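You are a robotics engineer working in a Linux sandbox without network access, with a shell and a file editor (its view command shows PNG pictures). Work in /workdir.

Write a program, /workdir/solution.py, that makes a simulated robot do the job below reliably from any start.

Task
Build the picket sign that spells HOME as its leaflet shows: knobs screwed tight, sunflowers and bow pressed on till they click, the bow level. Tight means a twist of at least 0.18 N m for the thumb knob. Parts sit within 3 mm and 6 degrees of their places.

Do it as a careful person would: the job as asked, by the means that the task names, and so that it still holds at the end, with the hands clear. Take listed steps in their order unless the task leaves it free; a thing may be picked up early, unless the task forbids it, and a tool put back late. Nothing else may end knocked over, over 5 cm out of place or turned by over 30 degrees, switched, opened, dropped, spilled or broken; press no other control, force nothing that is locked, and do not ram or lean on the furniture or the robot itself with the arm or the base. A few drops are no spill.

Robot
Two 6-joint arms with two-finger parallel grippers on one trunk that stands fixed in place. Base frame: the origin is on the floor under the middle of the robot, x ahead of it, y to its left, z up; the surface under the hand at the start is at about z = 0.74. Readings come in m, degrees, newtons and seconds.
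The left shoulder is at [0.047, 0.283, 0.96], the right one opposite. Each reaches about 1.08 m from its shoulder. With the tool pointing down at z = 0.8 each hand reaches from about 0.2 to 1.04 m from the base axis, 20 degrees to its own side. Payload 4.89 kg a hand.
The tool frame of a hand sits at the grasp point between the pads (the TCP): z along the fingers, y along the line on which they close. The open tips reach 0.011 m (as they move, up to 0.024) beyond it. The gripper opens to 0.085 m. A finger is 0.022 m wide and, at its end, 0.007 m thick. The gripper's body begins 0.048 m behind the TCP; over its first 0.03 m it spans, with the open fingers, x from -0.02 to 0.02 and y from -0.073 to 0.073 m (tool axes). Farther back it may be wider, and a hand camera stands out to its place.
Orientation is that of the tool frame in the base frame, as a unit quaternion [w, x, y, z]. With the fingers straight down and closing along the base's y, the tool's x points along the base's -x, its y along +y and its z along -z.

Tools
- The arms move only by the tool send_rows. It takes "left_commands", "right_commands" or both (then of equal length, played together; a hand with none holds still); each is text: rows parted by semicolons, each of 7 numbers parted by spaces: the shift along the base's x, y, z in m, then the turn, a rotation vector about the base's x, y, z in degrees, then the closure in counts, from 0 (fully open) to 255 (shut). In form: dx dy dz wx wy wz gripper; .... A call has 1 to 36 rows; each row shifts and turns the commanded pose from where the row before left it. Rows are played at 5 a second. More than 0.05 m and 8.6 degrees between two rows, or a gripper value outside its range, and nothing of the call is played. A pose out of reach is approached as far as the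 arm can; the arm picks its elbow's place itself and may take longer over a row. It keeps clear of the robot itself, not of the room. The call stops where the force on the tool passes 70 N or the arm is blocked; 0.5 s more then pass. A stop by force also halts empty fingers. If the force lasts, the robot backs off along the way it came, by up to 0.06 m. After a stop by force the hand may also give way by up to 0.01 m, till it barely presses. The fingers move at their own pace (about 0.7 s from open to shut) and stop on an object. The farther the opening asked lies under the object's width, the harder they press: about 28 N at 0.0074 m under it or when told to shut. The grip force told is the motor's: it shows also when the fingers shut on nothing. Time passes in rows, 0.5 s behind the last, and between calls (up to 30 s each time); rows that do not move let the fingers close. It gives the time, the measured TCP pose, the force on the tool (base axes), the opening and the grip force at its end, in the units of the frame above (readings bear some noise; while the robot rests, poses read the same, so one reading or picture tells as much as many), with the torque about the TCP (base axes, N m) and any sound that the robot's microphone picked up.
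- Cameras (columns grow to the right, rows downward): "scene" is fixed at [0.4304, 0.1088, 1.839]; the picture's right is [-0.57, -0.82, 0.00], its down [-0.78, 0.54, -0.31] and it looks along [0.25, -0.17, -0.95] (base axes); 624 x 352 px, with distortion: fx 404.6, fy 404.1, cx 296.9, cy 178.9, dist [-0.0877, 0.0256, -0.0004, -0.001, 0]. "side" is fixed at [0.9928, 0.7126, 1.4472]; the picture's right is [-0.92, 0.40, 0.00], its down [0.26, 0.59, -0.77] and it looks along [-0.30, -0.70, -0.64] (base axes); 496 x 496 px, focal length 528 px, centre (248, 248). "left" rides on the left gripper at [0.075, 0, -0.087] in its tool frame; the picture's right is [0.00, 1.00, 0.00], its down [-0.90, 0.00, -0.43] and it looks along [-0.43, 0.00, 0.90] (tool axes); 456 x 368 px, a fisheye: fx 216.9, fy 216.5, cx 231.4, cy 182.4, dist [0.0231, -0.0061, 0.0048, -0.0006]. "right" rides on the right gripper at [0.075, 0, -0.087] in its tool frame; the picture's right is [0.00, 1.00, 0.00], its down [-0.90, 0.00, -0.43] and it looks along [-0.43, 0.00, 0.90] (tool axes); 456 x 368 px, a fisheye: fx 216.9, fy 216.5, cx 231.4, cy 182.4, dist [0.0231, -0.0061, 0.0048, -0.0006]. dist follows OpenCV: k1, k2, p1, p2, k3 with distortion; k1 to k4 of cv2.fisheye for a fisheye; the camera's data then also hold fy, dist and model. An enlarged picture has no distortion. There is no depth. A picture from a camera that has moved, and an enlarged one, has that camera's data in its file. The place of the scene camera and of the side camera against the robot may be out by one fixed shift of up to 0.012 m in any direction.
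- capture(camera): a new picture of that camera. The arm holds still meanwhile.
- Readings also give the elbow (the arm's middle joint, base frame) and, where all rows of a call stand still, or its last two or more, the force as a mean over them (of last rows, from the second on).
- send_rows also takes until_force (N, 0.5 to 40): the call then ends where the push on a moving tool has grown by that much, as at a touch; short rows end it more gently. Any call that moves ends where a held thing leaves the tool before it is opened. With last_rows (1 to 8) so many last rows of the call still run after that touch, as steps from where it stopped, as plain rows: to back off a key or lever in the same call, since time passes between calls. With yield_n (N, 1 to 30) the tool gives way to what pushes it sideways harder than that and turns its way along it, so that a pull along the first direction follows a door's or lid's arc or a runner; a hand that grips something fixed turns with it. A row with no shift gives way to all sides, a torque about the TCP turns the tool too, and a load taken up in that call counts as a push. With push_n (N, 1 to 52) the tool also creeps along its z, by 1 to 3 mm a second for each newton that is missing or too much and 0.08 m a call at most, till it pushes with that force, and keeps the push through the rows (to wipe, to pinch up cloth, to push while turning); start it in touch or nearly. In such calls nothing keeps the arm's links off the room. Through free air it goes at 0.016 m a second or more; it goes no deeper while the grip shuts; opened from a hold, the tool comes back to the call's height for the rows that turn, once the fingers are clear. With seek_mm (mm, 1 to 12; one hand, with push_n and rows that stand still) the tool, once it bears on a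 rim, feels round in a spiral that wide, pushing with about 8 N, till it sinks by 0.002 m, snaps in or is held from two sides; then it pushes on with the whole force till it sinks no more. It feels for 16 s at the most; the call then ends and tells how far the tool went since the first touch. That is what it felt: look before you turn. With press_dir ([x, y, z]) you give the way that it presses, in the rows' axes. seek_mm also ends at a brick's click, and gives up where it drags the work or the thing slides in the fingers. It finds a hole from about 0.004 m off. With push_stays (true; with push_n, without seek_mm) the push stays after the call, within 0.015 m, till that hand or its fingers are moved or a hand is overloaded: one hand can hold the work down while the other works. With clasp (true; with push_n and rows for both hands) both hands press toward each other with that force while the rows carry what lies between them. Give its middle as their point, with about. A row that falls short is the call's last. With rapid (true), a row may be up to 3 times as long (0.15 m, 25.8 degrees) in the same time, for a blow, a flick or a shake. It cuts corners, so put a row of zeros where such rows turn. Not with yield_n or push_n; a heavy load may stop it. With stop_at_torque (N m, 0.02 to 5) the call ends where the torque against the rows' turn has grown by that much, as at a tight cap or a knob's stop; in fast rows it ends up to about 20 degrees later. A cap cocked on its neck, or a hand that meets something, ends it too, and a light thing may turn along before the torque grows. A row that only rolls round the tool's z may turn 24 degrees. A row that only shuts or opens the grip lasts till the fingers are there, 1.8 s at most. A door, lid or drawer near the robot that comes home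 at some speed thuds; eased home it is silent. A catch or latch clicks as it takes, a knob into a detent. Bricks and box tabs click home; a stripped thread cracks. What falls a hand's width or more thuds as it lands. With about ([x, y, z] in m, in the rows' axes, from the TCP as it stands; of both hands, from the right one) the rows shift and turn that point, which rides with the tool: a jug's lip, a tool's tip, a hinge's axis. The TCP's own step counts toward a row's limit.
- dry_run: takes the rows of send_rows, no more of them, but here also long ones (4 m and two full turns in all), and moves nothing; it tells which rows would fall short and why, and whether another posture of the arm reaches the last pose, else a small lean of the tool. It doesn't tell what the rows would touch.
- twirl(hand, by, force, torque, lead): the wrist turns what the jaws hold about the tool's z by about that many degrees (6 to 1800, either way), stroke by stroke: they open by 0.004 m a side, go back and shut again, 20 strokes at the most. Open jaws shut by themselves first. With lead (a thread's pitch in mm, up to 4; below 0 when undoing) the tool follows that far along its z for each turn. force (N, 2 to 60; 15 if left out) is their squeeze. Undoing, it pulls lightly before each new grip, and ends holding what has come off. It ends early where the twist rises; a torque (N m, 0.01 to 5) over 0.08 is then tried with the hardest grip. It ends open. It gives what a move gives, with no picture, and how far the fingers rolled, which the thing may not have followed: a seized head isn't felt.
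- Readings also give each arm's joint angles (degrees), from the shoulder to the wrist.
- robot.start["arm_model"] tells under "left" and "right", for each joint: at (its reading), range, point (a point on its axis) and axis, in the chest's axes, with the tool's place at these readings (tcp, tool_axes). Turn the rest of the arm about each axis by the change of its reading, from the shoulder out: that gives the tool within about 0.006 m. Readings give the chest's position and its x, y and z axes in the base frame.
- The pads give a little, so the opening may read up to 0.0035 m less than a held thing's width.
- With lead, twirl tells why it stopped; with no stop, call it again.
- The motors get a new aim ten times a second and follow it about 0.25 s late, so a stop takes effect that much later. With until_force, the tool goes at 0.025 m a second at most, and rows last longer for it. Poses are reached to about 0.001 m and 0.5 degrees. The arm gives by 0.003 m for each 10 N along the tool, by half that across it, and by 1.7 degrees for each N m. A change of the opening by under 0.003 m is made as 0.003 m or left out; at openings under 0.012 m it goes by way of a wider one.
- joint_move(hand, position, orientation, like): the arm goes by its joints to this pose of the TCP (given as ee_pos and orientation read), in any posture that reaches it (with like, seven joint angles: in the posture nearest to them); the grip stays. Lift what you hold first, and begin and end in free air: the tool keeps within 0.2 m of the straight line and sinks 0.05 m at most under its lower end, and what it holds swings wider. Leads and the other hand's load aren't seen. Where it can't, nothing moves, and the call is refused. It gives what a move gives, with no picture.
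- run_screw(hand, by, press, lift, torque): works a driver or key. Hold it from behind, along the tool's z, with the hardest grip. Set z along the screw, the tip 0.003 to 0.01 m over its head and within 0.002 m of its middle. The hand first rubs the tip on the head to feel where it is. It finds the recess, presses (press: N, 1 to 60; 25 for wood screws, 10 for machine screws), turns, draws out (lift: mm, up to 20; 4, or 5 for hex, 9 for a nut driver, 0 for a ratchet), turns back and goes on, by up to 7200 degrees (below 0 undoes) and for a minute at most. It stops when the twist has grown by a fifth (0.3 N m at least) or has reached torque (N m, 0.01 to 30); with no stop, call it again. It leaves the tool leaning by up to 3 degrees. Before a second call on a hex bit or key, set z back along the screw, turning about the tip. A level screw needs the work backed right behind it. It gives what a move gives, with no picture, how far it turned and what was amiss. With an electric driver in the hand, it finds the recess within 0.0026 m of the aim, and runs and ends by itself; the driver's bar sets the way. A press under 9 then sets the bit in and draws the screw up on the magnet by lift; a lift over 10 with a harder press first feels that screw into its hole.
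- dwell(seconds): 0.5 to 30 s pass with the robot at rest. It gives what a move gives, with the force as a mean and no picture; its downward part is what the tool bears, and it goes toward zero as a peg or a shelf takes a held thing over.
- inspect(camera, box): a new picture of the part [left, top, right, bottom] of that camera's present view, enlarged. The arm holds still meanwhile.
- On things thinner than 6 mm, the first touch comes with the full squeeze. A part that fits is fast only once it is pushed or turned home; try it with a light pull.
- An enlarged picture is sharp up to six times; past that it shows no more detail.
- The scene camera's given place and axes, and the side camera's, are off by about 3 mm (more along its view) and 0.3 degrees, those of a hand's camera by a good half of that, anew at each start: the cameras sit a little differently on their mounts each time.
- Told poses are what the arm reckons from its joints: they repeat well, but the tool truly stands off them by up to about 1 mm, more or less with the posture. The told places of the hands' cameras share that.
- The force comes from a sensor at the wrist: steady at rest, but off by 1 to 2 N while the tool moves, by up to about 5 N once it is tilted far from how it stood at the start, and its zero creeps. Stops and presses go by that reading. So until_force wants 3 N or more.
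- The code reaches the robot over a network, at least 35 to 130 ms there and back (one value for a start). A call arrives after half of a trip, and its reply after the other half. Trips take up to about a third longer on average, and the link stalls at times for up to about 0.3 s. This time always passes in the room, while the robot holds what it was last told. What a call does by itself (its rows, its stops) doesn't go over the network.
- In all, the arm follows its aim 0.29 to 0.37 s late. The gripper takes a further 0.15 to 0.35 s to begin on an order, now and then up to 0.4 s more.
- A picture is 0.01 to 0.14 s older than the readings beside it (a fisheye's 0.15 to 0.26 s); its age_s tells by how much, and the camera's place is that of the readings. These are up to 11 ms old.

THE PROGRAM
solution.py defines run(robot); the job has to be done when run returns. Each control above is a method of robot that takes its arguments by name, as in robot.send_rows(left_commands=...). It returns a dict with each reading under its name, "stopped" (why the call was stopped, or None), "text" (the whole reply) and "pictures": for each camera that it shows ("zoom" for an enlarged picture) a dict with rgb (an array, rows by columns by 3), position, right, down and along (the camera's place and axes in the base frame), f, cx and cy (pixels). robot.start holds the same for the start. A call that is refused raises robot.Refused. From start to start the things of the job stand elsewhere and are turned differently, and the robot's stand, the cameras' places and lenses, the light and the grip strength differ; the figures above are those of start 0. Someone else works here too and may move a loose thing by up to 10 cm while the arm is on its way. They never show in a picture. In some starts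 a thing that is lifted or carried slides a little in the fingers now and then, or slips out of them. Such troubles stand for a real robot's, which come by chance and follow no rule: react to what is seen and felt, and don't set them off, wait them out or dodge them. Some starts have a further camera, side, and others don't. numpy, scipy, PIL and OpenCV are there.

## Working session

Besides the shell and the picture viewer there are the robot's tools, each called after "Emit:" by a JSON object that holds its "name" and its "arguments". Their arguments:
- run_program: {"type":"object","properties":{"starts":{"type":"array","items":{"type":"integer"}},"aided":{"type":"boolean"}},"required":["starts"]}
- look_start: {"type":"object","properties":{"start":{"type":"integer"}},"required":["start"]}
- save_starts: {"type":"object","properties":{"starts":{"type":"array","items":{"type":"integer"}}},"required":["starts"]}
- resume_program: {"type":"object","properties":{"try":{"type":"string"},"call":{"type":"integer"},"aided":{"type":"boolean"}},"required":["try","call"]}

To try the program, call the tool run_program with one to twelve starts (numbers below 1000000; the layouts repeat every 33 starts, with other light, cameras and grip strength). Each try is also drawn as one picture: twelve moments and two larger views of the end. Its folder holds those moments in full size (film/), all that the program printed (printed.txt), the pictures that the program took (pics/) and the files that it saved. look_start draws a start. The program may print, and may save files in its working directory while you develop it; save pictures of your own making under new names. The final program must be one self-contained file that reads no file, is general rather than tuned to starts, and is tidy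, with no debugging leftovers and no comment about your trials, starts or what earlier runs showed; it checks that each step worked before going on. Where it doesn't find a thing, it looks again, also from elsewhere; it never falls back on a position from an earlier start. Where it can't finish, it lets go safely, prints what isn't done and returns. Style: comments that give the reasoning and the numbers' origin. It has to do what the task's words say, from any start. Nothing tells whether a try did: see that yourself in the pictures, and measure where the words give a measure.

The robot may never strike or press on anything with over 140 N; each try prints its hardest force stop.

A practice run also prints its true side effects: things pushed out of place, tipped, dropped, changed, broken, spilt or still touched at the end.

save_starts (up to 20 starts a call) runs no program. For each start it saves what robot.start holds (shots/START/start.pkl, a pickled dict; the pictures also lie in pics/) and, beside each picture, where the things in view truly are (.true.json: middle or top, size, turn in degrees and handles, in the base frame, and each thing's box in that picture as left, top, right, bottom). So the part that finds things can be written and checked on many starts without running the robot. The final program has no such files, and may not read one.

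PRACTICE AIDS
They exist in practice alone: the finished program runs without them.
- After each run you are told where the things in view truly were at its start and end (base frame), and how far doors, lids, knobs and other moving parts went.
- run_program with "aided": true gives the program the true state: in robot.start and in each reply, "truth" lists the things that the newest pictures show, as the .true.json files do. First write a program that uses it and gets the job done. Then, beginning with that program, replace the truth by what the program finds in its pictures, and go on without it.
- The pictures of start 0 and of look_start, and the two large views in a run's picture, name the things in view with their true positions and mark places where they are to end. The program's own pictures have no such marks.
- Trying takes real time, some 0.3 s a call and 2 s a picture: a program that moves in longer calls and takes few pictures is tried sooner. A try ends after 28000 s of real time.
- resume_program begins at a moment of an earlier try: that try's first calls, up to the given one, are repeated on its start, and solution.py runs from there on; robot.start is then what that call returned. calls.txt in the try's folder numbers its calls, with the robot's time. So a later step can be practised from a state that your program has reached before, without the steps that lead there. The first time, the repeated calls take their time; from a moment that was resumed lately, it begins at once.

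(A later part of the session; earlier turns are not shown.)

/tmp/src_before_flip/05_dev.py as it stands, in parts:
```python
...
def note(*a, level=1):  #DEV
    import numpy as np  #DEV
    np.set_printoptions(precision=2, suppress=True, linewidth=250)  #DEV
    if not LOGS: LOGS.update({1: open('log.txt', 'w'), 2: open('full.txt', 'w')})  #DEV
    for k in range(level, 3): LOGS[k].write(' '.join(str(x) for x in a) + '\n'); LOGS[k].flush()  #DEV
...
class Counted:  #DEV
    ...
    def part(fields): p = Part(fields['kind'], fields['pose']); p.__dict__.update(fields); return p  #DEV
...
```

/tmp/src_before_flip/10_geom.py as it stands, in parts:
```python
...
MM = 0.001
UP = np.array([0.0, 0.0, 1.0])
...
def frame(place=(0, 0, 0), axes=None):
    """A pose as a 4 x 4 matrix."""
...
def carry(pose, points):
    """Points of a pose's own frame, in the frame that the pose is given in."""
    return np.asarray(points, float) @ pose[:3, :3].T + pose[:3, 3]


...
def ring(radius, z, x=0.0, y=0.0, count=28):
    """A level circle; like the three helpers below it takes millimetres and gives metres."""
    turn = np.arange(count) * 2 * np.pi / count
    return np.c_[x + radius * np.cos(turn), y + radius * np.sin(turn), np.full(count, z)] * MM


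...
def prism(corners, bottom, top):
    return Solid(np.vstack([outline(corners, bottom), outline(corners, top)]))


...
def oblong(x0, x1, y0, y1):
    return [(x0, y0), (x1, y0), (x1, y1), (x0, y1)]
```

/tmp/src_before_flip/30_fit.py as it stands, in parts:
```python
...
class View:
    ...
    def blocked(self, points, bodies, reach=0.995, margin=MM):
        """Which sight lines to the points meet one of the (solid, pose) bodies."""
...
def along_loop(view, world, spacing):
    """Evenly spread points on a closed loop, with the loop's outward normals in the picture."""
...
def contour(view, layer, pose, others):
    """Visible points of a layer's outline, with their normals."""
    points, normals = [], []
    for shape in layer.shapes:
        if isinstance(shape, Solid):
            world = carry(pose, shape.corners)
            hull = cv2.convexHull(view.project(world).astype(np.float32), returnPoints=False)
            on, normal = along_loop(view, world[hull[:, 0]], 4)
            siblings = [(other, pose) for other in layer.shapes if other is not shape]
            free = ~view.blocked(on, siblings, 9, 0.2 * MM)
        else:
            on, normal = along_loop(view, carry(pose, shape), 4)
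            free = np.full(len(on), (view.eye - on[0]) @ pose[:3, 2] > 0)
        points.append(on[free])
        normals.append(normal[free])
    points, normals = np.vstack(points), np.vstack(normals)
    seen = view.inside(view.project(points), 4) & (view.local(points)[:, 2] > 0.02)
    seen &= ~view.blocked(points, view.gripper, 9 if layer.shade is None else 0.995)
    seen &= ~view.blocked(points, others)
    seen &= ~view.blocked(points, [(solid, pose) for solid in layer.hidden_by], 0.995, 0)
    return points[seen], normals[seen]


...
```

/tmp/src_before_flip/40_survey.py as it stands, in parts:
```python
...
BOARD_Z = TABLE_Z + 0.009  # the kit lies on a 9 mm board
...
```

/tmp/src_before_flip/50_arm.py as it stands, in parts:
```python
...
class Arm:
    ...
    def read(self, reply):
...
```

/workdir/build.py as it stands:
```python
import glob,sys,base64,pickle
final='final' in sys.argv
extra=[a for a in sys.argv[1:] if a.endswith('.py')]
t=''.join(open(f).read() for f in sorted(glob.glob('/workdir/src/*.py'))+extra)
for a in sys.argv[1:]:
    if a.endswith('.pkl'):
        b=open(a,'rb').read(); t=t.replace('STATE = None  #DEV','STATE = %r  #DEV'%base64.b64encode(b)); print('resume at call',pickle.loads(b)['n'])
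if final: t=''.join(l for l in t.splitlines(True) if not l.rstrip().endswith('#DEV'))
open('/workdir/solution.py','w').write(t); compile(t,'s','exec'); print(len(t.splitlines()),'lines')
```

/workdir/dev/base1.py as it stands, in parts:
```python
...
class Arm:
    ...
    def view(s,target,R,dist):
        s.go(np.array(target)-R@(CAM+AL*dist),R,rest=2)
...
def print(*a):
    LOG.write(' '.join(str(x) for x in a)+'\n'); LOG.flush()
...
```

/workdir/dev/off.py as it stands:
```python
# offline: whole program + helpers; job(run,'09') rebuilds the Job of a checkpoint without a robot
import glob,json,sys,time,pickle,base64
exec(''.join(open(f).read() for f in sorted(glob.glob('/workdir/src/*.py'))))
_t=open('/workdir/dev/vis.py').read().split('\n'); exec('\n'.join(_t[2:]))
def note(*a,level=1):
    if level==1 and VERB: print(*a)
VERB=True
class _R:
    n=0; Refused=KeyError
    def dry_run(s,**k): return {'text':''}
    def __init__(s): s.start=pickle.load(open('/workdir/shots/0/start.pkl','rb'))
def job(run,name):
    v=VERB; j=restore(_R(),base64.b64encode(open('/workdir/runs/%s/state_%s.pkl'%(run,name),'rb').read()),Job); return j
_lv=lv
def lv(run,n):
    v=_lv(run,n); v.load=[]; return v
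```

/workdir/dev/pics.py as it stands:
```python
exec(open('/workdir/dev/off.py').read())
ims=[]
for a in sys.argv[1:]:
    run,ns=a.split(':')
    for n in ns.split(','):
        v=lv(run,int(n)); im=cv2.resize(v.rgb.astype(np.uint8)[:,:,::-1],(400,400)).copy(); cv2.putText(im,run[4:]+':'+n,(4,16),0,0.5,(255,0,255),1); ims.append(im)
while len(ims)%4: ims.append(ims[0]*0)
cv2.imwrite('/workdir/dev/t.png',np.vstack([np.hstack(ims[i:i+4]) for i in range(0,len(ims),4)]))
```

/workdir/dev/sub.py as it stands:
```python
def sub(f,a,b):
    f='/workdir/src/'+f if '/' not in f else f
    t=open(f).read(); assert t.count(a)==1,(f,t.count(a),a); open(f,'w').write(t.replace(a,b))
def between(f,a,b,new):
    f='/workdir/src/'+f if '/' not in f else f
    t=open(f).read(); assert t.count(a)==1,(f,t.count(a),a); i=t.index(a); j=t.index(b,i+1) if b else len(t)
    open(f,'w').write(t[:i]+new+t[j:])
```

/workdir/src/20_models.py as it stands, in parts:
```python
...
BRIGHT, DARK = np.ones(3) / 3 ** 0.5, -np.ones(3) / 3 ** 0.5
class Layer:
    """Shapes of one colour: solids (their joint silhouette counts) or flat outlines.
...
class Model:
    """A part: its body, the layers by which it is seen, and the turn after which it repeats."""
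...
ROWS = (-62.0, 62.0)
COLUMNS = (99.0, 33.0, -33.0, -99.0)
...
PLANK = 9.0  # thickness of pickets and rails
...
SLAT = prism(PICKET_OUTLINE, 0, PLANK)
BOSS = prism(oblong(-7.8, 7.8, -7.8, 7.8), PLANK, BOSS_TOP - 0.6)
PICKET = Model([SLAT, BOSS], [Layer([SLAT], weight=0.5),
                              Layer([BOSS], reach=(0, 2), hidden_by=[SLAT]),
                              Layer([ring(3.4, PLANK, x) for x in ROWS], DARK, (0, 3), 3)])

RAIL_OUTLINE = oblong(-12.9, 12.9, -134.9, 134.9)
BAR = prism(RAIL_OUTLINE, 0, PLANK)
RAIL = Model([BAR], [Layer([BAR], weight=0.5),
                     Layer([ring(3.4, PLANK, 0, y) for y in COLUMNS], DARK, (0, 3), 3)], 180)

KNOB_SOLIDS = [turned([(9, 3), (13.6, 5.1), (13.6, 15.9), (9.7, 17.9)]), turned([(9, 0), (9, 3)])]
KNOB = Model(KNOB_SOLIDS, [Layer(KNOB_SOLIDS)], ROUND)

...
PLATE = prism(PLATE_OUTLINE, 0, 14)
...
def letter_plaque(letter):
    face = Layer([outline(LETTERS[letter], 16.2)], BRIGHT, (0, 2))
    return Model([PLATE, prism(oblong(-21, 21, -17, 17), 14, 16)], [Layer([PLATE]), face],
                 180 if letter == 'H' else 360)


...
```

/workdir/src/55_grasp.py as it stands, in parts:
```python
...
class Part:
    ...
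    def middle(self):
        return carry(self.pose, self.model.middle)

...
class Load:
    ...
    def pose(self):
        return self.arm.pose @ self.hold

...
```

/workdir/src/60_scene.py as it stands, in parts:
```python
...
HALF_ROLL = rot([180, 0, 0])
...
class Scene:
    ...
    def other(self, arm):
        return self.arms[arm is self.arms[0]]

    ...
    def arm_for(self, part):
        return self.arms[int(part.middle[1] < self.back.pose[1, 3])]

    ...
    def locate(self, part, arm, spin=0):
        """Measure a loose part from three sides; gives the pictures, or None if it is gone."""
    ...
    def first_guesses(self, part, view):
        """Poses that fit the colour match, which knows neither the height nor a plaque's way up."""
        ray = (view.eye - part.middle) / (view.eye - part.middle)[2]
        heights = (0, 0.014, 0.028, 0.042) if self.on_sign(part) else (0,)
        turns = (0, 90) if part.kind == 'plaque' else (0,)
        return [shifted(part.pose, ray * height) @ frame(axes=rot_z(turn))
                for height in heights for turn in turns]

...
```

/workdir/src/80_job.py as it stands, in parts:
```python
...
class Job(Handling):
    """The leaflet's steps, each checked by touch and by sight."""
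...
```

```bash
cd /workdir; cat > dev/x_one.py <<'EOF'


STOP = 2
EOF
python3 build.py dev/x_one.py runs/041_start142/state_01.pkl; python3 dev/undef.py; awk 'length>100 && !/#DEV/' src/*.py; cat src/05_dev.py
```

```text
resume at call 80
2549 lines
attr? CELL
attr? PLACES
attr? bearing
attr? out
attr? stretch
attr? twist
unused __getattr__
unused os
import pickle, os, time, base64  #DEV
LOGS = {}  #DEV
SHOTS = []  #DEV
def note(*a, level=1):  #DEV
    import numpy as np  #DEV
    np.set_printoptions(precision=2, suppress=True, linewidth=250)  #DEV
    if not LOGS: LOGS.update({1: open('log.txt', 'w'), 2: open('full.txt', 'w')})  #DEV
    for k in range(level, 3): LOGS[k].write(' '.join(str(x) for x in a) + '\n'); LOGS[k].flush()  #DEV
def keep(arm, shot, view):  #DEV
    view.number = len(SHOTS); SHOTS.append(0)  #DEV
    pickle.dump(dict(shot={k: v for k, v in shot.items() if k != 'rgb'}, jpg=cv2.imencode('.png', shot['rgb'])[1].tobytes(), mount=arm.mount, opening=arm.opening, tool=arm.pose, tint=arm.tint, side=arm.side, time=arm.reply['time_s']), open('v%03d.pkl' % view.number, 'wb'))  #DEV
    note('    view', view.number, level=2)  #DEV
def show(T): return '%s tilt %.1f head %.2f' % ((T[:3, 3] * 1000).round(1), tilt(T), heading(T))  #DEV
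def extras(reply): return {k: v for k, v in reply.items() if not k.startswith(('left', 'right', 'chest', 'text', 'pictures', 'arm_model', 'time_s', 'truth')) and v is not None}  #DEV
class Counted:  #DEV
    def __init__(self, robot): self.r, self.start, self.Refused, self.n = robot, robot.start, robot.Refused, 0  #DEV
    def __getattr__(self, name):  #DEV
        def call(**k): self.n += 1; return getattr(self.r, name)(**k)  #DEV
        return call  #DEV
def checkpoint(job, name):  #DEV
    part = lambda p: dict(p.__dict__)  #DEV
    d = dict(n=job.robot.n, beds=job.beds, arms=[{k: (v if k != 'lens' else dict(v, rgb=v['rgb'].shape)) for k, v in a.__dict__.items() if k not in ('robot', 'reply')} for a in job.arms], room=dict(table=job.room.table, board=job.room.board, leaflet=[(s.corners, p) for s, p in job.room.leaflet]), back=part(job.back), loose=[part(p) for p in job.loose], mounted=[part(p) for p in job.mounted])  #DEV
    pickle.dump(d, open('state_%s.pkl' % name, 'wb')); note('checkpoint', name, 'call', d['n'])  #DEV
def restore(robot, blob, cls):  #DEV
    d = pickle.loads(base64.b64decode(blob)); job = cls.__new__(cls); job.robot = robot; robot.n = d['n']; job.beds = d.get('beds', [])  #DEV
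    def make(cls, fields): o = cls.__new__(cls); o.__dict__.update(fields); return o  #DEV
    def part(fields): p = Part(fields['kind'], fields['pose']); p.__dict__.update(fields); return p  #DEV
    job.arms = [make(Arm, dict({'level': 140, **a}, robot=robot, load=None, heard='', lens=dict(a['lens'], rgb=np.zeros(a['lens']['rgb'], np.uint8)))) for a in d['arms']]  #DEV
    for a in job.arms: a.read(robot.start)  #DEV
    job.room = make(Room, dict(d['room'], leaflet=[(Solid(c), p) for c, p in d['room']['leaflet']]))  #DEV
    job.back, job.loose, job.mounted = part(d['back']), [part(p) for p in d['loose']], [part(p) for p in d['mounted']]  #DEV
    return job  #DEV
STATE = None  #DEV
```

Emit:
{"name": "resume_program", "arguments": {"try": "041_start142", "call": 156}}

```text
start 142: the program ran to its end; ended at 303 s after 61 calls; force stops 0; side effects: none; picture: runs/042_start142/film.png
truly, at the start (base frame, m): sign back middle [0.7, -0.015, 0.769], turned -90.0 degrees; white picket middle [0.646, 0.37, 0.765], turned -90.0 degrees; green picket middle [0.646, 0.285, 0.765], turned -90.0 degrees; white picket middle [0.646, -0.315, 0.765], turned -90.0 degrees; green picket middle [0.672, -0.395, 0.763], turned 88.0 degrees; cross rail middle [0.547, -0.015, 0.761], turned -90.0 degrees; cross rail middle [0.85, -0.015, 0.761], turned -90.0 degrees; letter h plaque middle [0.82, 0.285, 0.757], turned -90.0 degrees; wreath plaque middle [0.802, 0.369, 0.765], turned 99.0 degrees; letter m plaque middle [0.951, -0.299, 0.748], turned -129.0 degrees; letter e plaque middle [0.849, -0.283, 0.757], turned 89.0 degrees; thumb knob middle [0.549, 0.154, 0.758], turned -103.0 degrees; sunflower button middle [0.69, 0.195, 0.759], turned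 -90.0 degrees; thumb knob middle [0.625, 0.195, 0.758], turned -90.0 degrees; sunflower button middle [0.755, 0.195, 0.759], turned -90.0 degrees; thumb knob middle [0.577, -0.255, 0.758], turned -17.0 degrees
truly, at the end (base frame, m): sign back middle [0.7, -0.015, 0.769], turned -90.0 degrees; white picket middle [0.699, 0.085, 0.771], turned -90.0 degrees; green picket middle [0.697, 0.271, 0.758], turned 83.0 degrees; white picket middle [0.647, -0.315, 0.765], turned -90.0 degrees; green picket middle [0.699, 0.018, 0.771], turned -90.0 degrees; cross rail middle [0.547, -0.015, 0.761], turned -90.0 degrees; cross rail middle [0.85, -0.015, 0.761], turned -90.0 degrees; letter h plaque middle [0.82, 0.285, 0.757], turned -90.0 degrees; wreath plaque middle [0.802, 0.369, 0.765], turned 99.0 degrees; letter m plaque middle [0.951, -0.299, 0.748], turned -129.0 degrees; letter e plaque middle [0.849, -0.283, 0.757], turned 89.0 degrees; thumb knob middle [0.549, 0.154, 0.758], turned -103.0 degrees; sunflower button middle [0.69, 0.195, 0.759], turned -90.0 degrees; thumb knob middle [0.625, 0.195, 0.758], turned -90.0 degrees; sunflower button middle [0.755, 0.195, 0.759], turned -90.0 degrees; thumb knob middle [0.577, -0.255, 0.758], turned -17.0 degrees
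Not mounted: white picket, green picket, rail, rail, knob, knob, knob, knob, sunflower, sunflower, sunflower, sunflower, H, wreath, M, E, bow
```

```bash
cd /workdir; cat runs/042_start142/log.txt | cut -c1-200
```

```text
checkpoint 01 call 80
STEP 1 green picket (0, 33.0, 0) t 210.8
    refind [(0.86, [45.0, -6.0], 175.0, 'green picket')]
      beside 0.26 0.27
      flat 0.26 [686.  281.6 761.6] tilt 0.3 head 173.48 free 0.40 [687.1 281.3 756.6] tilt 4.7 head 173.57
      beside 0.30 0.30
      flat 0.30 [690.  281.  769.2] tilt 179.9 head 173.41 free 0.56 [685.5 282.4 770. ] tilt 167.3 head 173.61
      shows 1 covered 0.83 share 0.45
      shows 2 covered 0.85 share 0.66
  located green picket [685.5 282.4 770. ] tilt 167.3 head 173.61 share 0.56 views 0 
  plan TURN OVER ((0, 52, 0, 0, [-0.0, -0.0, -0.0]), -180, np.float64(4.816325592376636), '[686.9 -15.3 863. ] tilt 135.0 head -180.00')
      shows 3 covered 0.81 share 0.30
    refit [685.5 282.5 770. ] tilt 167.3 head 173.62
      shows 4 covered 0.75 share 0.27
    refit [685.6 281.7 765.5] tilt 175.1 head 173.62
    gripped 0.0405 0.4 hold [ 0.3  2.5 17.8] tilt 10.0 head -0.20
    WRONG WIDTH
    refind [(0.9, [14.0, 0.0], 180.0, 'green picket')]
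      beside 0.62 0.62
      flat 0.62 [ 684.  -395.7  755.8] tilt 2.4 head 178.29 free 0.79 [ 683.9 -395.6  755.7] tilt 3.3 head 178.30
      shows 6 covered 0.98 share 0.85
      shows 7 covered 0.98 share 0.84
  located green picket [ 683.9 -395.6  755.7] tilt 3.3 head 178.30 share 0.79 views 5 
  plan direct right (180, 52, 0, 0, [-0.0, -0.0, 0.0]) pitch 0 open 68 cost 2.3 goal [687.   17.7 763. ] tilt 0.0 head -0.17
      shows 8 covered 0.98 share 0.96
    refit [ 683.9 -395.6  755.6] tilt 3.2 head 178.27
      shows 9 covered 0.96 share 0.93
    refit [ 683.9 -395.6  755.6] tilt 3.2 head 178.27
    gripped 0.0519 31.8 hold [-0.5 -0.7 22.7] tilt 179.5 head 0.23
    in hand 10 shift [-0.04 -0.06 -0.03] turn [-0.06  0.07 -0.08] share 0.92 w 0.0519
    sign [11] [0.41 0.59 0.06] turn 0.02 share 0.68 268
    in hand 12 shift [ 0.1  -0.02  4.19] turn [-0.02 -0.89 -0.14] share 0.90 w 0.0519
    host 13 [-0.23 -0.42  0.  ] share 0.72 99 
    down: height 0.3 off [ 0.21 -0.25] force [-1.   0.   0.7] True 
    sign [14] [-0.1  -0.4  -0.03] turn 0.17 share 0.60 296
    check 15 [ 0.03 -0.15] turn -0.40 shares [0.85]
```

```bash
cd /workdir; cat > /tmp/e2.py <<'EOF'
exec(open('/workdir/dev/sub.py').read())
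between('src/20_models.py','''PICKET = Model([SLAT, BOSS]''','''KNOB_SOLIDS''','''PICKET = Model([SLAT, BOSS], [
    Layer([SLAT], weight=0.5), Layer([BOSS], reach=(0, 2), hidden_by=[SLAT]),
    Layer([ring(3.4, z, x) for x in ROWS for z in (0, PLANK)], DARK, (0, 3), 3, [SLAT])])

RAIL_OUTLINE = oblong(-12.9, 12.9, -134.9, 134.9)
BAR = prism(RAIL_OUTLINE, 0, PLANK)
RAIL = Model([BAR], [
    Layer([BAR], weight=0.5),
    Layer([ring(3.4, z, 0, y) for y in COLUMNS for z in (0, PLANK)], DARK, (0, 3), 3, [BAR])], 180)

''')
sub('src/20_models.py','''BRIGHT, (0, 2))''','''BRIGHT, (0, 2), hidden_by=[PLATE])''')
sub('src/30_fit.py','''            free = ~view.blocked(on, siblings, 9, 0.2 * MM)
        else:
            on, normal = along_loop(view, carry(pose, shape), 4)
            free = np.full(len(on), (view.eye - on[0]) @ pose[:3, 2] > 0)
        points.append(on[free])
        normals.append(normal[free])
''','''            free = ~view.blocked(on, siblings, 9, 0.2 * MM)
            on, normal = on[free], normal[free]
        else:
            on, normal = along_loop(view, carry(pose, shape), 4)
        points.append(on)
        normals.append(normal)
''')
sub('src/60_scene.py','''        """Poses that fit the colour match, which knows neither the height nor a plaque's way up."""''','''        """Poses that fit the colour match. It knows neither the height nor a plaque's way up, and
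        may take a picket's ends for each other."""''')
sub('src/60_scene.py','''        turns = (0, 90) if part.kind == 'plaque' else (0,)''','''        turns = {'plaque': (0, 90), 'rail': (0,)}.get(part.kind, (0, 180))''')
EOF
python3 /tmp/e2.py; cat dev/edges.py; cat dev/relocate.py; cat /tmp/t6.py | head -40
```

```text
# rerun every low-share locate of a large part, to see what the on-edge search makes of it
exec(open('/workdir/dev/off.py').read())
import re,os
OUT=[]
def note(*a,level=1):
    if level==1 and any(k in str(a[0]) for k in ('EDGE','refind')): OUT.append(a)
runs=sorted(sum((glob.glob('/workdir/runs/%s*'%r) for r in sys.argv[1].split(',')),[]))
for r in runs:
    run=os.path.basename(r)
    for k,c in zip(*[iter(re.split(r'^STEP (\d+) ',open(r+'/log.txt').read(),flags=re.M)[1:])]*2):
        k=int(k); ms=list(re.finditer(r'located (.*?) \[(.*?)\] tilt (\S+) head (\S+) share (\S+) views (\d+)',c))
        for i,m in enumerate(ms[:4]):
            nm=m.group(1)
            if nm in TUMBLING or float(m.group(5))>=0.52 or not os.path.exists(r+'/state_%02d.pkl'%k): continue
            j=job(run,'%02d'%k); name,spot=leaflet_steps()[k]; p=np.array(m.group(2).split(),float)*MM
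            kind='plaque' if nm in PLAQUES or nm=='plaque' else nm
            first=np.array(ms[0].group(2).split(),float)*MM
            d=[x for x in ms[:i+1] if x.group(1)==nm][0]; first=np.array(d.group(2).split(),float)*MM
            part=min((q for q in j.loose if q.kind==kind),key=lambda q:np.linalg.norm(q.pose[:3,3]-first))
            part.name=nm; part.pose=frame(np.r_[p[:2],BOARD_Z],rot_z(float(m.group(4)))); n=int(m.group(6))
            try: vs=[lv(run,n+t) for t in range(3)]
            except IndexError: continue
            arm=j.arm_for(part); j.overlook=lambda *a: vs[0]; j.travel=lambda *a: 0; it=iter(vs[1:]); arm.picture=lambda *a: next(it)
            OUT.clear(); ok=j.locate(part,arm)
            nxt=c[m.end():ms[i+1].start() if i+1<len(ms) else None]
            what='ok' if 'in hand' in nxt else ','.join(sorted(set(re.findall('BLOCKED|WRONG WIDTH|MOVED|NO PLAN|MISS',nxt))))
            e=[o for o in OUT if 'EDGE' in o[0]]; rf=OUT[0][1]
            print(run,k,n,nm,'score',rf[0][0] if rf else None,'share',m.group(5),'tilt',m.group(3),'then',what,'|',e and (e[0][0].split()[-1],[(x.split()[0],x.split('tilt')[1].split()[0]) for x in e[0][1][:1]]),'FLIP' if tilt(part.pose)>40 else '','' if ok else 'gone',flush=True)
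# rerun the first locate of each step and compare with what was logged
exec(open('/workdir/dev/off.py').read())
import re,os
VERB=len(sys.argv)>3
runs=sorted(sum((glob.glob('/workdir/runs/%s*'%r) for r in sys.argv[1].split(',')),[]))
steps=eval(sys.argv[2])
for r in runs:
    run=os.path.basename(r); line=[]
    for k,c in zip(*[iter(re.split(r'^STEP (\d+) ',open(r+'/log.txt').read(),flags=re.M)[1:])]*2):
        k=int(k); m=re.search(r'located (.*?) \[(.*?)\] tilt (\S+) head (\S+) share (\S+) views (\d+)',c)
        if k not in steps or not m or 'MISS' in c[:m.start()]: continue
        j=job(run,'%02d'%k); name,spot=leaflet_steps()[k]; part=j.next_part(name,j.place_of(spot)); n=int(m.group(6))
        vs=[lv(run,n+i) for i in range(3)]
        arm=j.arm_for(part); j.overlook=lambda *a: vs[0]; j.travel=lambda *a: 0; it=iter(vs[1:]); arm.picture=lambda *a: next(it)
        ok=j.locate(part,arm)
        d=np.linalg.norm(part.pose[:3,3]*1000-np.array(m.group(2).split(),float)); t=tilt(part.pose)-float(m.group(3))
        line.append('%s:%.1f/%.0f%s'%(part.name[:4],d,t,'' if ok and part.name==m.group(1) and d<1.2 and abs(t)<2.5 else ' **%d**'%k))
    print(run,' '.join(line),flush=True)
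exec(open('/workdir/dev/off.py').read())
j=job('034_start118','15'); part=min((p for p in j.loose if p.kind=='plaque'),key=lambda p:np.linalg.norm(p.middle[:2]-[.855,.33])); part.name='wreath'
part.pose=frame([.676,.147,BOARD_Z]); vs=[lv('037_start118',n) for n in (7,8,9)]
arm=j.arm_for(part); j.overlook=lambda *a: vs[0]; j.travel=lambda *a: 0; it=iter(vs[1:]); arm.picture=lambda *a: next(it)
j.locate(part,arm)
```

```bash
cd /workdir; cat > /tmp/t8.py <<'EOF'
exec(open('/workdir/dev/off.py').read())
def go(state,run,n,at):
    j=job(*state); part=min((p for p in j.loose if p.kind=='green picket'),key=lambda p:np.linalg.norm(p.middle[:2]-[.635,.285]))
    if at: part.pose=frame(at+[BOARD_Z])
    vs=[lv(run,k) for k in (n,n+1,n+2)]
    arm=j.arm_for(part); j.overlook=lambda *a: vs[0]; j.travel=lambda *a: 0; it=iter(vs[1:]); arm.picture=lambda *a: next(it)
    t=time.time(); j.locate(part,arm); print('time',time.time()-t)
go(('041_start142','01'),'042_start142',0,None)
go(('041_start142','01'),'041_start142',45,[.682,.263])
go(('041_start142','01'),'041_start142',61,None)
go(('041_start142','01'),'041_start142',39,[.687,.017])
EOF
python3 /tmp/t8.py; (python3 dev/relocate.py 041_start14[0-5] '[0,1,2,3,4,5,14,15,16,17]' > /tmp/a.txt & python3 dev/edges.py 035,036,037,038,039 > /tmp/b.txt; wait); cat /tmp/a.txt /tmp/b.txt
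```

```text
    refind [(0.86, [45.0, -6.0], 175.0, 'green picket')]
      beside 0.34 0.35
      flat 0.34 [686.01 281.59 761.48] tilt 0.37 head -6.54 free 0.58 [687.14 281.31 756.66] tilt 4.75 head -6.43
      beside 0.40 0.40
      flat 0.40 [685.96 281.61 770.47] tilt 179.63 head -6.54 free 0.67 [686.42 281.48 765.63] tilt 175.25 head -6.43
      shows 1 covered 1.00 share 0.83
      shows 2 covered 1.00 share 0.65
  located green picket [686.42 281.48 765.63] tilt 175.25 head -6.43 share 0.67 views 0 
time 5.164587497711182
    refind [(0.88, [-6.0, 17.0], 355.0, 'green picket')]
      beside 0.32 0.33
      flat 0.32 [686.48 281.36 761.63] tilt 0.22 head -6.45 free 0.61 [687.24 281.35 757.03] tilt 4.70 head -6.45
      beside 0.37 0.38
      flat 0.37 [686.45 281.37 770.63] tilt 179.78 head -6.45 free 0.71 [686.51 281.47 766.  ] tilt 175.30 head -6.45
      shows 46 covered 1.00 share 0.83
      shows 47 covered 1.00 share 0.68
  located green picket [686.51 281.47 766.  ] tilt 175.30 head -6.45 share 0.71 views 45 
time 5.112975597381592
    refind [(0.99, [-10.0, 0.0], 0.0, 'green picket')]
      beside 0.56 0.56
      flat 0.56 [633.38 285.32 757.24] tilt 0.10 head 0.26 free 0.56 [633.37 285.32 757.24] tilt 0.26 head 0.27
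      beside 0.65 0.65
      flat 0.65 [633.36 285.33 766.24] tilt 179.90 head 0.26 free 0.65 [633.36 285.35 766.24] tilt 179.73 head 0.27
      shows 62 covered 1.00 share 0.60
      shows 63 covered 1.00 share 0.71
  located green picket [633.36 285.33 766.24] tilt 179.90 head 0.26 share 0.65 views 61 
time 4.979858875274658
    refind [(0.78, [9.0, 17.0], 0.0, 'green picket')]
      beside 0.24 0.22
      flat 0.24 [686.99  37.53 786.46] tilt 0.04 head -0.16 free 0.79 [687.31  31.95 779.58] tilt 39.28 head 0.00
      shows 40 covered 0.97 share 0.83
      shows 41 covered 0.97 share 0.89
  located green picket [687.31  31.95 779.58] tilt 39.28 head 0.00 share 0.79 views 39 
time 5.1387012004852295
041_start140 whit:0.1/0 gree:0.1/0 whit:0.1/0 gree:0.1/-0 rail:0.0/-0 rail:0.0/-0 H:0.0/-0 wrea:0.0/-0 E:0.1/-0 E:0.1/-0
041_start141 whit:0.1/0 gree:0.1/0 whit:0.1/-0 gree:0.1/-0 rail:0.0/-0 rail:0.0/0 H:0.0/0 wrea:0.0/0 E:0.0/-0 E:0.0/0
041_start142 whit:0.0/0 gree:0.1/0
041_start143 whit:0.0/0 gree:0.1/0 whit:0.1/-0 gree:0.1/0 rail:0.1/0 rail:0.0/-0 H:0.0/-0 wrea:0.0/-0 E:0.0/-0 E:0.1/-0
041_start144 whit:0.1/-0 gree:0.1/-0 whit:0.0/0 gree:0.0/-0 rail:0.0/0 rail:0.0/0 H:0.0/0 wrea:0.0/0 E:0.0/-0 E:0.1/-0
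041_start145 whit:0.0/-0 gree:0.1/0 whit:0.1/0 gree:0.0/0 rail:0.1/-0 rail:0.1/-0 H:0.1/0 wrea:0.1/-0 M:0.1/-0 E:0.0/0
035_start115 4 3 rail score None share 0.43 tilt 0.1 then ok | ('0.30', [('0.30', '65.48')]) FLIP 
036_start116 5 0 rail score 0.56 share 0.37 tilt 89.3 then ok | ('0.34', [('0.77', '90.18')]) FLIP 
036_start116 5 7 rail score 0.99 share 0.49 tilt 0.1 then ok | []  
037_start118 15 7 wreath score 0.8 share 0.50 tilt 0.1 then ok | []  
```

```bash
cd /workdir; sed -i "s#glob.glob('/workdir/src/\*.py')#glob.glob(__import__('os').environ.get('SRC','/workdir/src')+'/*.py')#" dev/off.py; sed 's/>=0.52/>=0.52 and float(m.group(3))<20/' dev/edges.py > /tmp/edges2.py; (SRC=/tmp/src_before_flip python3 /tmp/edges2.py 035,036,037,038,039,040,041_start143 > /tmp/a.txt & python3 /tmp/edges2.py 035,036,037,038,039,040,041_start143 > /tmp/b.txt; wait); cat /tmp/a.txt; echo; diff /tmp/a.txt /tmp/b.txt | grep '^>'
```

```text
035_start115 4 0 rail score 0.84 share 0.55 tilt 118.7 then NO PLAN | []  
035_start115 4 3 rail score None share 0.43 tilt 0.1 then ok | ('0.30', [('0.30', '65.48')]) FLIP 
035_start115 4 9 rail score 0.71 share 0.73 tilt 124.9 then NO PLAN | []  
035_start115 4 12 rail score 0.73 share 0.62 tilt 80.0 then ok | []  
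036_start116 5 0 rail score 0.56 share 0.37 tilt 89.3 then ok | ('0.34', [('0.82', '89.32')]) FLIP 
036_start116 5 7 rail score 0.99 share 0.49 tilt 0.1 then ok | []  
037_start118 15 0 wreath score None share 0.66 tilt 86.3 then ok | ('0.30', [('1.04', '86.28')]) FLIP 
037_start118 15 7 wreath score 0.8 share 0.50 tilt 0.1 then ok | []  
038_start117 2 6 white picket score 0.68 share 0.87 tilt 55.5 then ok | ('0.45', [('1.34', '55.45')]) FLIP 
039_start99 14 6 plaque score 0.96 share 0.82 tilt 180.0 then ok | [] FLIP 
039_start99 14 13 plaque score 0.51 share 0.93 tilt 89.6 then ok | ('0.30', [('1.33', '89.60')]) FLIP 
040_start132 2 48 white picket score 0.79 share 0.80 tilt 44.0 then ok | [] FLIP 
040_start132 5 91 rail score 0.85 share 0.35 tilt 0.0 then ok | []  
040_start132 14 218 H score 0.78 share 0.64 tilt 40.1 then ok | [] FLIP 
040_start132 16 261 plaque score 0.84 share 0.77 tilt 153.8 then ok | [] FLIP 
040_start132 16 268 plaque score 0.94 share 0.72 tilt 161.7 then ok | [] FLIP 
040_start132 16 275 plaque score None share 0.82 tilt 89.8 then ok | ('0.30', [('1.20', '89.83')]) FLIP 
040_start132 17 300 E score 0.75 share 0.61 tilt 47.5 then ok | [] FLIP 
040_start133 4 73 rail score 0.86 share 0.49 tilt 0.2 then ok | []  
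040_start133 5 91 rail score 0.87 share 0.38 tilt 0.1 then ok | []  
040_start133 14 228 H score 0.76 share 0.83 tilt 20.8 then ok | []  
040_start133 17 282 plaque score 0.98 share 0.86 tilt 179.9 then ok | [] FLIP 
040_start133 17 289 plaque score None share 0.81 tilt 89.8 then ok | ('0.30', [('1.15', '89.76')]) FLIP 
040_start134 1 36 green picket score 0.83 share 0.75 tilt 28.7 then WRONG WIDTH | []  
040_start134 1 41 green picket score 0.85 share 0.71 tilt 27.3 then ok | []  
040_start134 2 59 white picket score 0.6 share 0.88 tilt 62.2 then ok | ('0.53', [('1.30', '62.23')]) FLIP 
040_start134 5 109 rail score 0.85 share 0.43 tilt 0.1 then ok | []  
040_start134 14 253 H score 0.76 share 0.80 tilt 21.6 then ok | []  
040_start134 16 289 plaque score 0.5 share 0.63 tilt 48.4 then WRONG WIDTH | [] FLIP 
040_start135 3 60 green picket score 0.89 share 0.83 tilt 28.5 then ok | []  
040_start135 5 90 rail score 0.85 share 0.40 tilt 0.1 then ok | []  
040_start135 17 267 E score 0.87 share 0.79 tilt 21.0 then ok | []  
040_start136 5 84 rail score 0.87 share 0.37 tilt 0.0 then ok | []  
040_start136 17 274 E score 0.76 share 0.69 tilt 43.1 then ok | [] FLIP 
040_start137 2 54 white picket score 0.82 share 0.84 tilt 38.0 then ok | []  
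040_start137 4 78 rail score 0.86 share 0.47 tilt 0.2 then ok | []  
040_start137 5 96 rail score 0.86 share 0.33 tilt 0.2 then ok | []  
040_start137 15 254 wreath score None share 0.30 tilt 63.6 then MOVED | ('0.30', [('0.58', '65.44')]) FLIP 
040_start137 16 276 plaque score 0.63 share 0.67 tilt 135.9 then ok | [] FLIP 
040_start137 17 301 E score 0.7 share 0.64 tilt 53.1 then ok | [] FLIP 
040_start138 1 36 green picket score None share 0.63 tilt 89.5 then ok | ('0.30', [('0.92', '90.57')]) FLIP 
040_start138 4 85 rail score 0.86 share 0.44 tilt 0.1 then ok | []  
040_start138 5 107 rail score 0.84 share 0.42 tilt 0.0 then ok | []  
040_start138 14 263 plaque score 0.97 share 0.87 tilt 179.9 then ok | [] FLIP 
040_start138 14 270 plaque score None share 0.87 tilt 89.5 then ok | ('0.30', [('1.28', '89.52')]) FLIP 
040_start138 17 331 plaque score 0.94 share 0.87 tilt 179.9 then ok | [] FLIP 
040_start138 17 338 plaque score None share 0.85 tilt 89.5 then ok | ('0.30', [('1.22', '90.48')]) FLIP 
040_start139 4 78 rail score 0.84 share 0.40 tilt 0.1 then MOVED | []  
040_start139 4 82 rail score 0.83 share 0.33 tilt 0.1 then ok | []  
040_start139 5 94 rail score 0.81 share 0.38 tilt 0.2 then MOVED | []  
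040_start139 5 98 rail score 0.84 share 0.33 tilt 0.2 then ok | []  
040_start139 5 104 rail score 0.81 share 0.33 tilt 0.1 then ok | []  
040_start139 5 110 rail score 0.88 share 0.57 tilt 23.4 then BLOCKED | []  
040_start139 14 257 H score 0.73 share 0.84 tilt 33.5 then ok | []  
040_start139 16 293 M score 0.52 share 0.81 tilt 32.2 then ok | []  
040_start139 17 311 E score 0.76 share 0.79 tilt 20.5 then ok | []  
041_start143 5 84 rail score 0.88 share 0.36 tilt 0.2 then ok | []  
041_start143 15 217 wreath score 0.62 share 0.60 tilt 100.5 then ok | ('0.45', [('1.06', '100.45')]) FLIP 
041_start143 15 224 plaque score 0.56 share 0.81 tilt 89.7 then ok | ('0.30', [('1.20', '89.70')]) FLIP 

> 036_start116 5 0 rail score 0.56 share 0.37 tilt 89.3 then ok | ('0.34', [('0.77', '90.18')]) FLIP 
> 038_start117 2 6 white picket score 0.68 share 0.87 tilt 55.5 then ok | ('0.52', [('1.34', '55.45')]) FLIP 
> 040_start134 2 59 white picket score 0.6 share 0.88 tilt 62.2 then ok | ('0.40', [('1.32', '62.23')]) FLIP 
> 040_start138 1 36 green picket score None share 0.63 tilt 89.5 then ok | ('0.30', [('0.94', '89.53')]) FLIP 
```

```bash
cd /workdir; python3 build.py dev/x_one.py runs/041_start142/state_01.pkl
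```

```text
resume at call 80
2551 lines
```

Emit:
{"name": "resume_program", "arguments": {"try": "041_start142", "call": 156}}

```text
start 142: the program ran to its end; ended at 356 s after 97 calls; force stops 0; side effects: none; picture: runs/043_start142/film.png
truly, at the start (base frame, m): sign back middle [0.7, -0.015, 0.769], turned -90.0 degrees; white picket middle [0.646, 0.37, 0.765], turned -90.0 degrees; green picket middle [0.646, 0.285, 0.765], turned -90.0 degrees; white picket middle [0.646, -0.315, 0.765], turned -90.0 degrees; green picket middle [0.672, -0.395, 0.763], turned 88.0 degrees; cross rail middle [0.547, -0.015, 0.761], turned -90.0 degrees; cross rail middle [0.85, -0.015, 0.761], turned -90.0 degrees; letter h plaque middle [0.82, 0.285, 0.757], turned -90.0 degrees; wreath plaque middle [0.802, 0.369, 0.765], turned 99.0 degrees; letter m plaque middle [0.951, -0.299, 0.748], turned -129.0 degrees; letter e plaque middle [0.849, -0.283, 0.757], turned 89.0 degrees; thumb knob middle [0.549, 0.154, 0.758], turned -103.0 degrees; sunflower button middle [0.69, 0.195, 0.759], turned -90.0 degrees; thumb knob middle [0.625, 0.195, 0.758], turned -90.0 degrees; sunflower button middle [0.755, 0.195, 0.759], turned -90.0 degrees; thumb knob middle [0.577, -0.255, 0.758], turned -17.0 degrees
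truly, at the end (base frame, m): sign back middle [0.7, -0.015, 0.769], turned -90.0 degrees; white picket middle [0.699, 0.085, 0.771], turned -90.0 degrees; green picket middle [0.699, 0.018, 0.771], turned -90.0 degrees; white picket middle [0.647, -0.315, 0.765], turned -90.0 degrees; green picket middle [0.672, -0.395, 0.763], turned 88.0 degrees; cross rail middle [0.547, -0.015, 0.761], turned -90.0 degrees; cross rail middle [0.85, -0.015, 0.761], turned -90.0 degrees; letter h plaque middle [0.82, 0.285, 0.757], turned -90.0 degrees; wreath plaque middle [0.802, 0.369, 0.765], turned 99.0 degrees; letter m plaque middle [0.951, -0.299, 0.748], turned -129.0 degrees; letter e plaque middle [0.849, -0.283, 0.757], turned 89.0 degrees; thumb knob middle [0.549, 0.154, 0.758], turned -103.0 degrees; sunflower button middle [0.69, 0.195, 0.759], turned -90.0 degrees; thumb knob middle [0.625, 0.195, 0.758], turned -90.0 degrees; sunflower button middle [0.755, 0.195, 0.759], turned -90.0 degrees; thumb knob middle [0.577, -0.255, 0.758], turned -17.0 degrees
Not mounted: white picket, green picket, rail, rail, knob, knob, knob, knob, sunflower, sunflower, sunflower, sunflower, H, wreath, M, E, bow
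```

```bash
cd /workdir; cat runs/043_start142/log.txt | cut -c1-200 | grep -v "shows\|flat\|beside"; python3 dev/pics.py 043_start142:5,6,7,8,9,10,11,12
```

```text
checkpoint 01 call 80
STEP 1 green picket (0, 33.0, 0) t 210.8
    refind [(0.86, [45.0, -6.0], 175.0, 'green picket')]
  located green picket [686.5 281.6 765.9] tilt 175.4 head -6.44 share 0.64 views 0 
  plan TURN OVER ((180, 52, 0, 0, [0.0, 0.0, -0.0]), -180, np.float64(4.390940392192571), '[686.9 -15.3 863. ] tilt 135.0 head 0.00')
    refit [686.4 281.6 765.9] tilt 175.4 head -6.45
    refit [686.4 281.5 765.9] tilt 175.3 head -6.46
    gripped 0.0519 31.9 hold [ 0.3  0.1 12.8] tilt 0.2 head 179.70
    in hand 5 shift [ 0.28 -0.   -0.04] turn [-0.06 -0.03  0.14] share 0.93 w 0.0519
    in hand 6 shift [ 0.04  0.01 -0.02] turn [ 0.01 -0.08  0.01] share 0.80 w 0.0519
  plan TAKE OVER ((0, 9.0, -90, -72, [-0.0, 0.0, -0.0]), 0, np.float64(16.090904184904097), '[656.1 286.  780.5] tilt 65.0 head 180.00')
    refit [686.9 -16.5 862.8] tilt 133.7 head -0.20
    refit [686.6 -16.8 863.5] tilt 134.1 head -0.08
    gripped 0.0092 31.6 hold [-71.6   4.7  36.1] tilt 89.5 head 179.99
    in hand 9 shift [ 0.27 -0.01  0.01] turn [ 0.06  0.   -0.21] share 0.74 w 0.0092
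    in hand 10 shift [-0.06 -0.04  0.3 ] turn [-0.02 -0.1   0.17] share 0.92 w 0.0088
    refind [(0.92, [12.0, -22.0], 180.0, 'green picket')]
  located green picket [656.7 269.7 757.4] tilt 0.1 head 178.53 share 0.63 views 11 
  plan direct left (180, 52, 0, 0, [-0.0, -0.0, 0.0]) pitch 0 open 68 cost 2.1 goal [687.   17.7 763. ] tilt 0.0 head -0.17
    refit [656.6 269.8 757.3] tilt 0.1 head 178.57
    refit [656.6 269.8 757.3] tilt 0.1 head 178.59
    gripped 0.0519 31.8 hold [ 0.3  0.4 23.4] tilt 179.7 head -0.07
    in hand 16 shift [0.18 0.02 0.17] turn [-0.03  0.01  0.02] share 0.83 w 0.0519
    sign [17] [0.58 0.42 0.01] turn 0.11 share 0.40 131
    in hand 18 shift [0.04 0.03 0.06] turn [ 0.01  0.02 -0.01] share 0.90 w 0.0519
    host 19 [-0.19 -0.31  0.  ] share 0.57 98 
    down: height 0.2 off [ 0.07 -0.62] force [ 0.9 -0.6  0.9] True 
    sign [20] [0.31 0.37 0.21] turn 0.29 share 0.46 295
    check 21 [-0.55 -1.14] turn -0.14 shares [0.72]
```

View /workdir/dev/t.png

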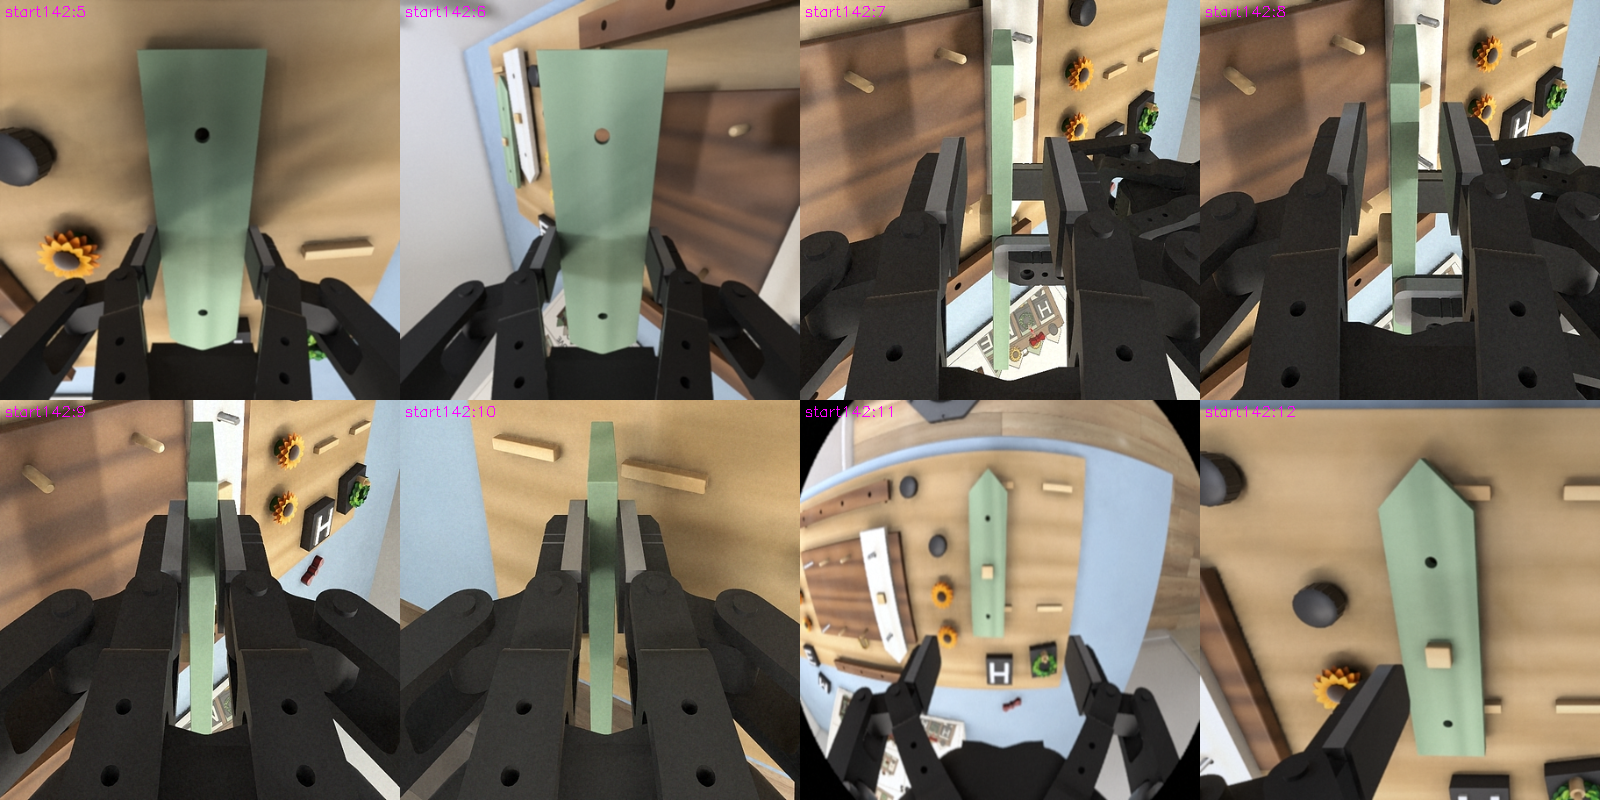

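```bash
cd /workdir; cat > dev/x_face.py <<'EOF'


# practice only: first turn each picket on its face
_go, _DONE = Job.have_a_go, set()
def have_a_go(self, part, views, spot):
    k = len(self.mounted)
    if part.model is PICKET and k not in _DONE and not part.face_down:
        _DONE.add(k)
        note('    TEST FLIP')
        part.pose = part.pose @ frame(PLANK * MM * UP, HALF_ROLL)
    return _go(self, part, views, spot)
Job.have_a_go = have_a_go
STOP = 4
EOF
python3 build.py dev/x_face.py
```

```text
2561 lines
```

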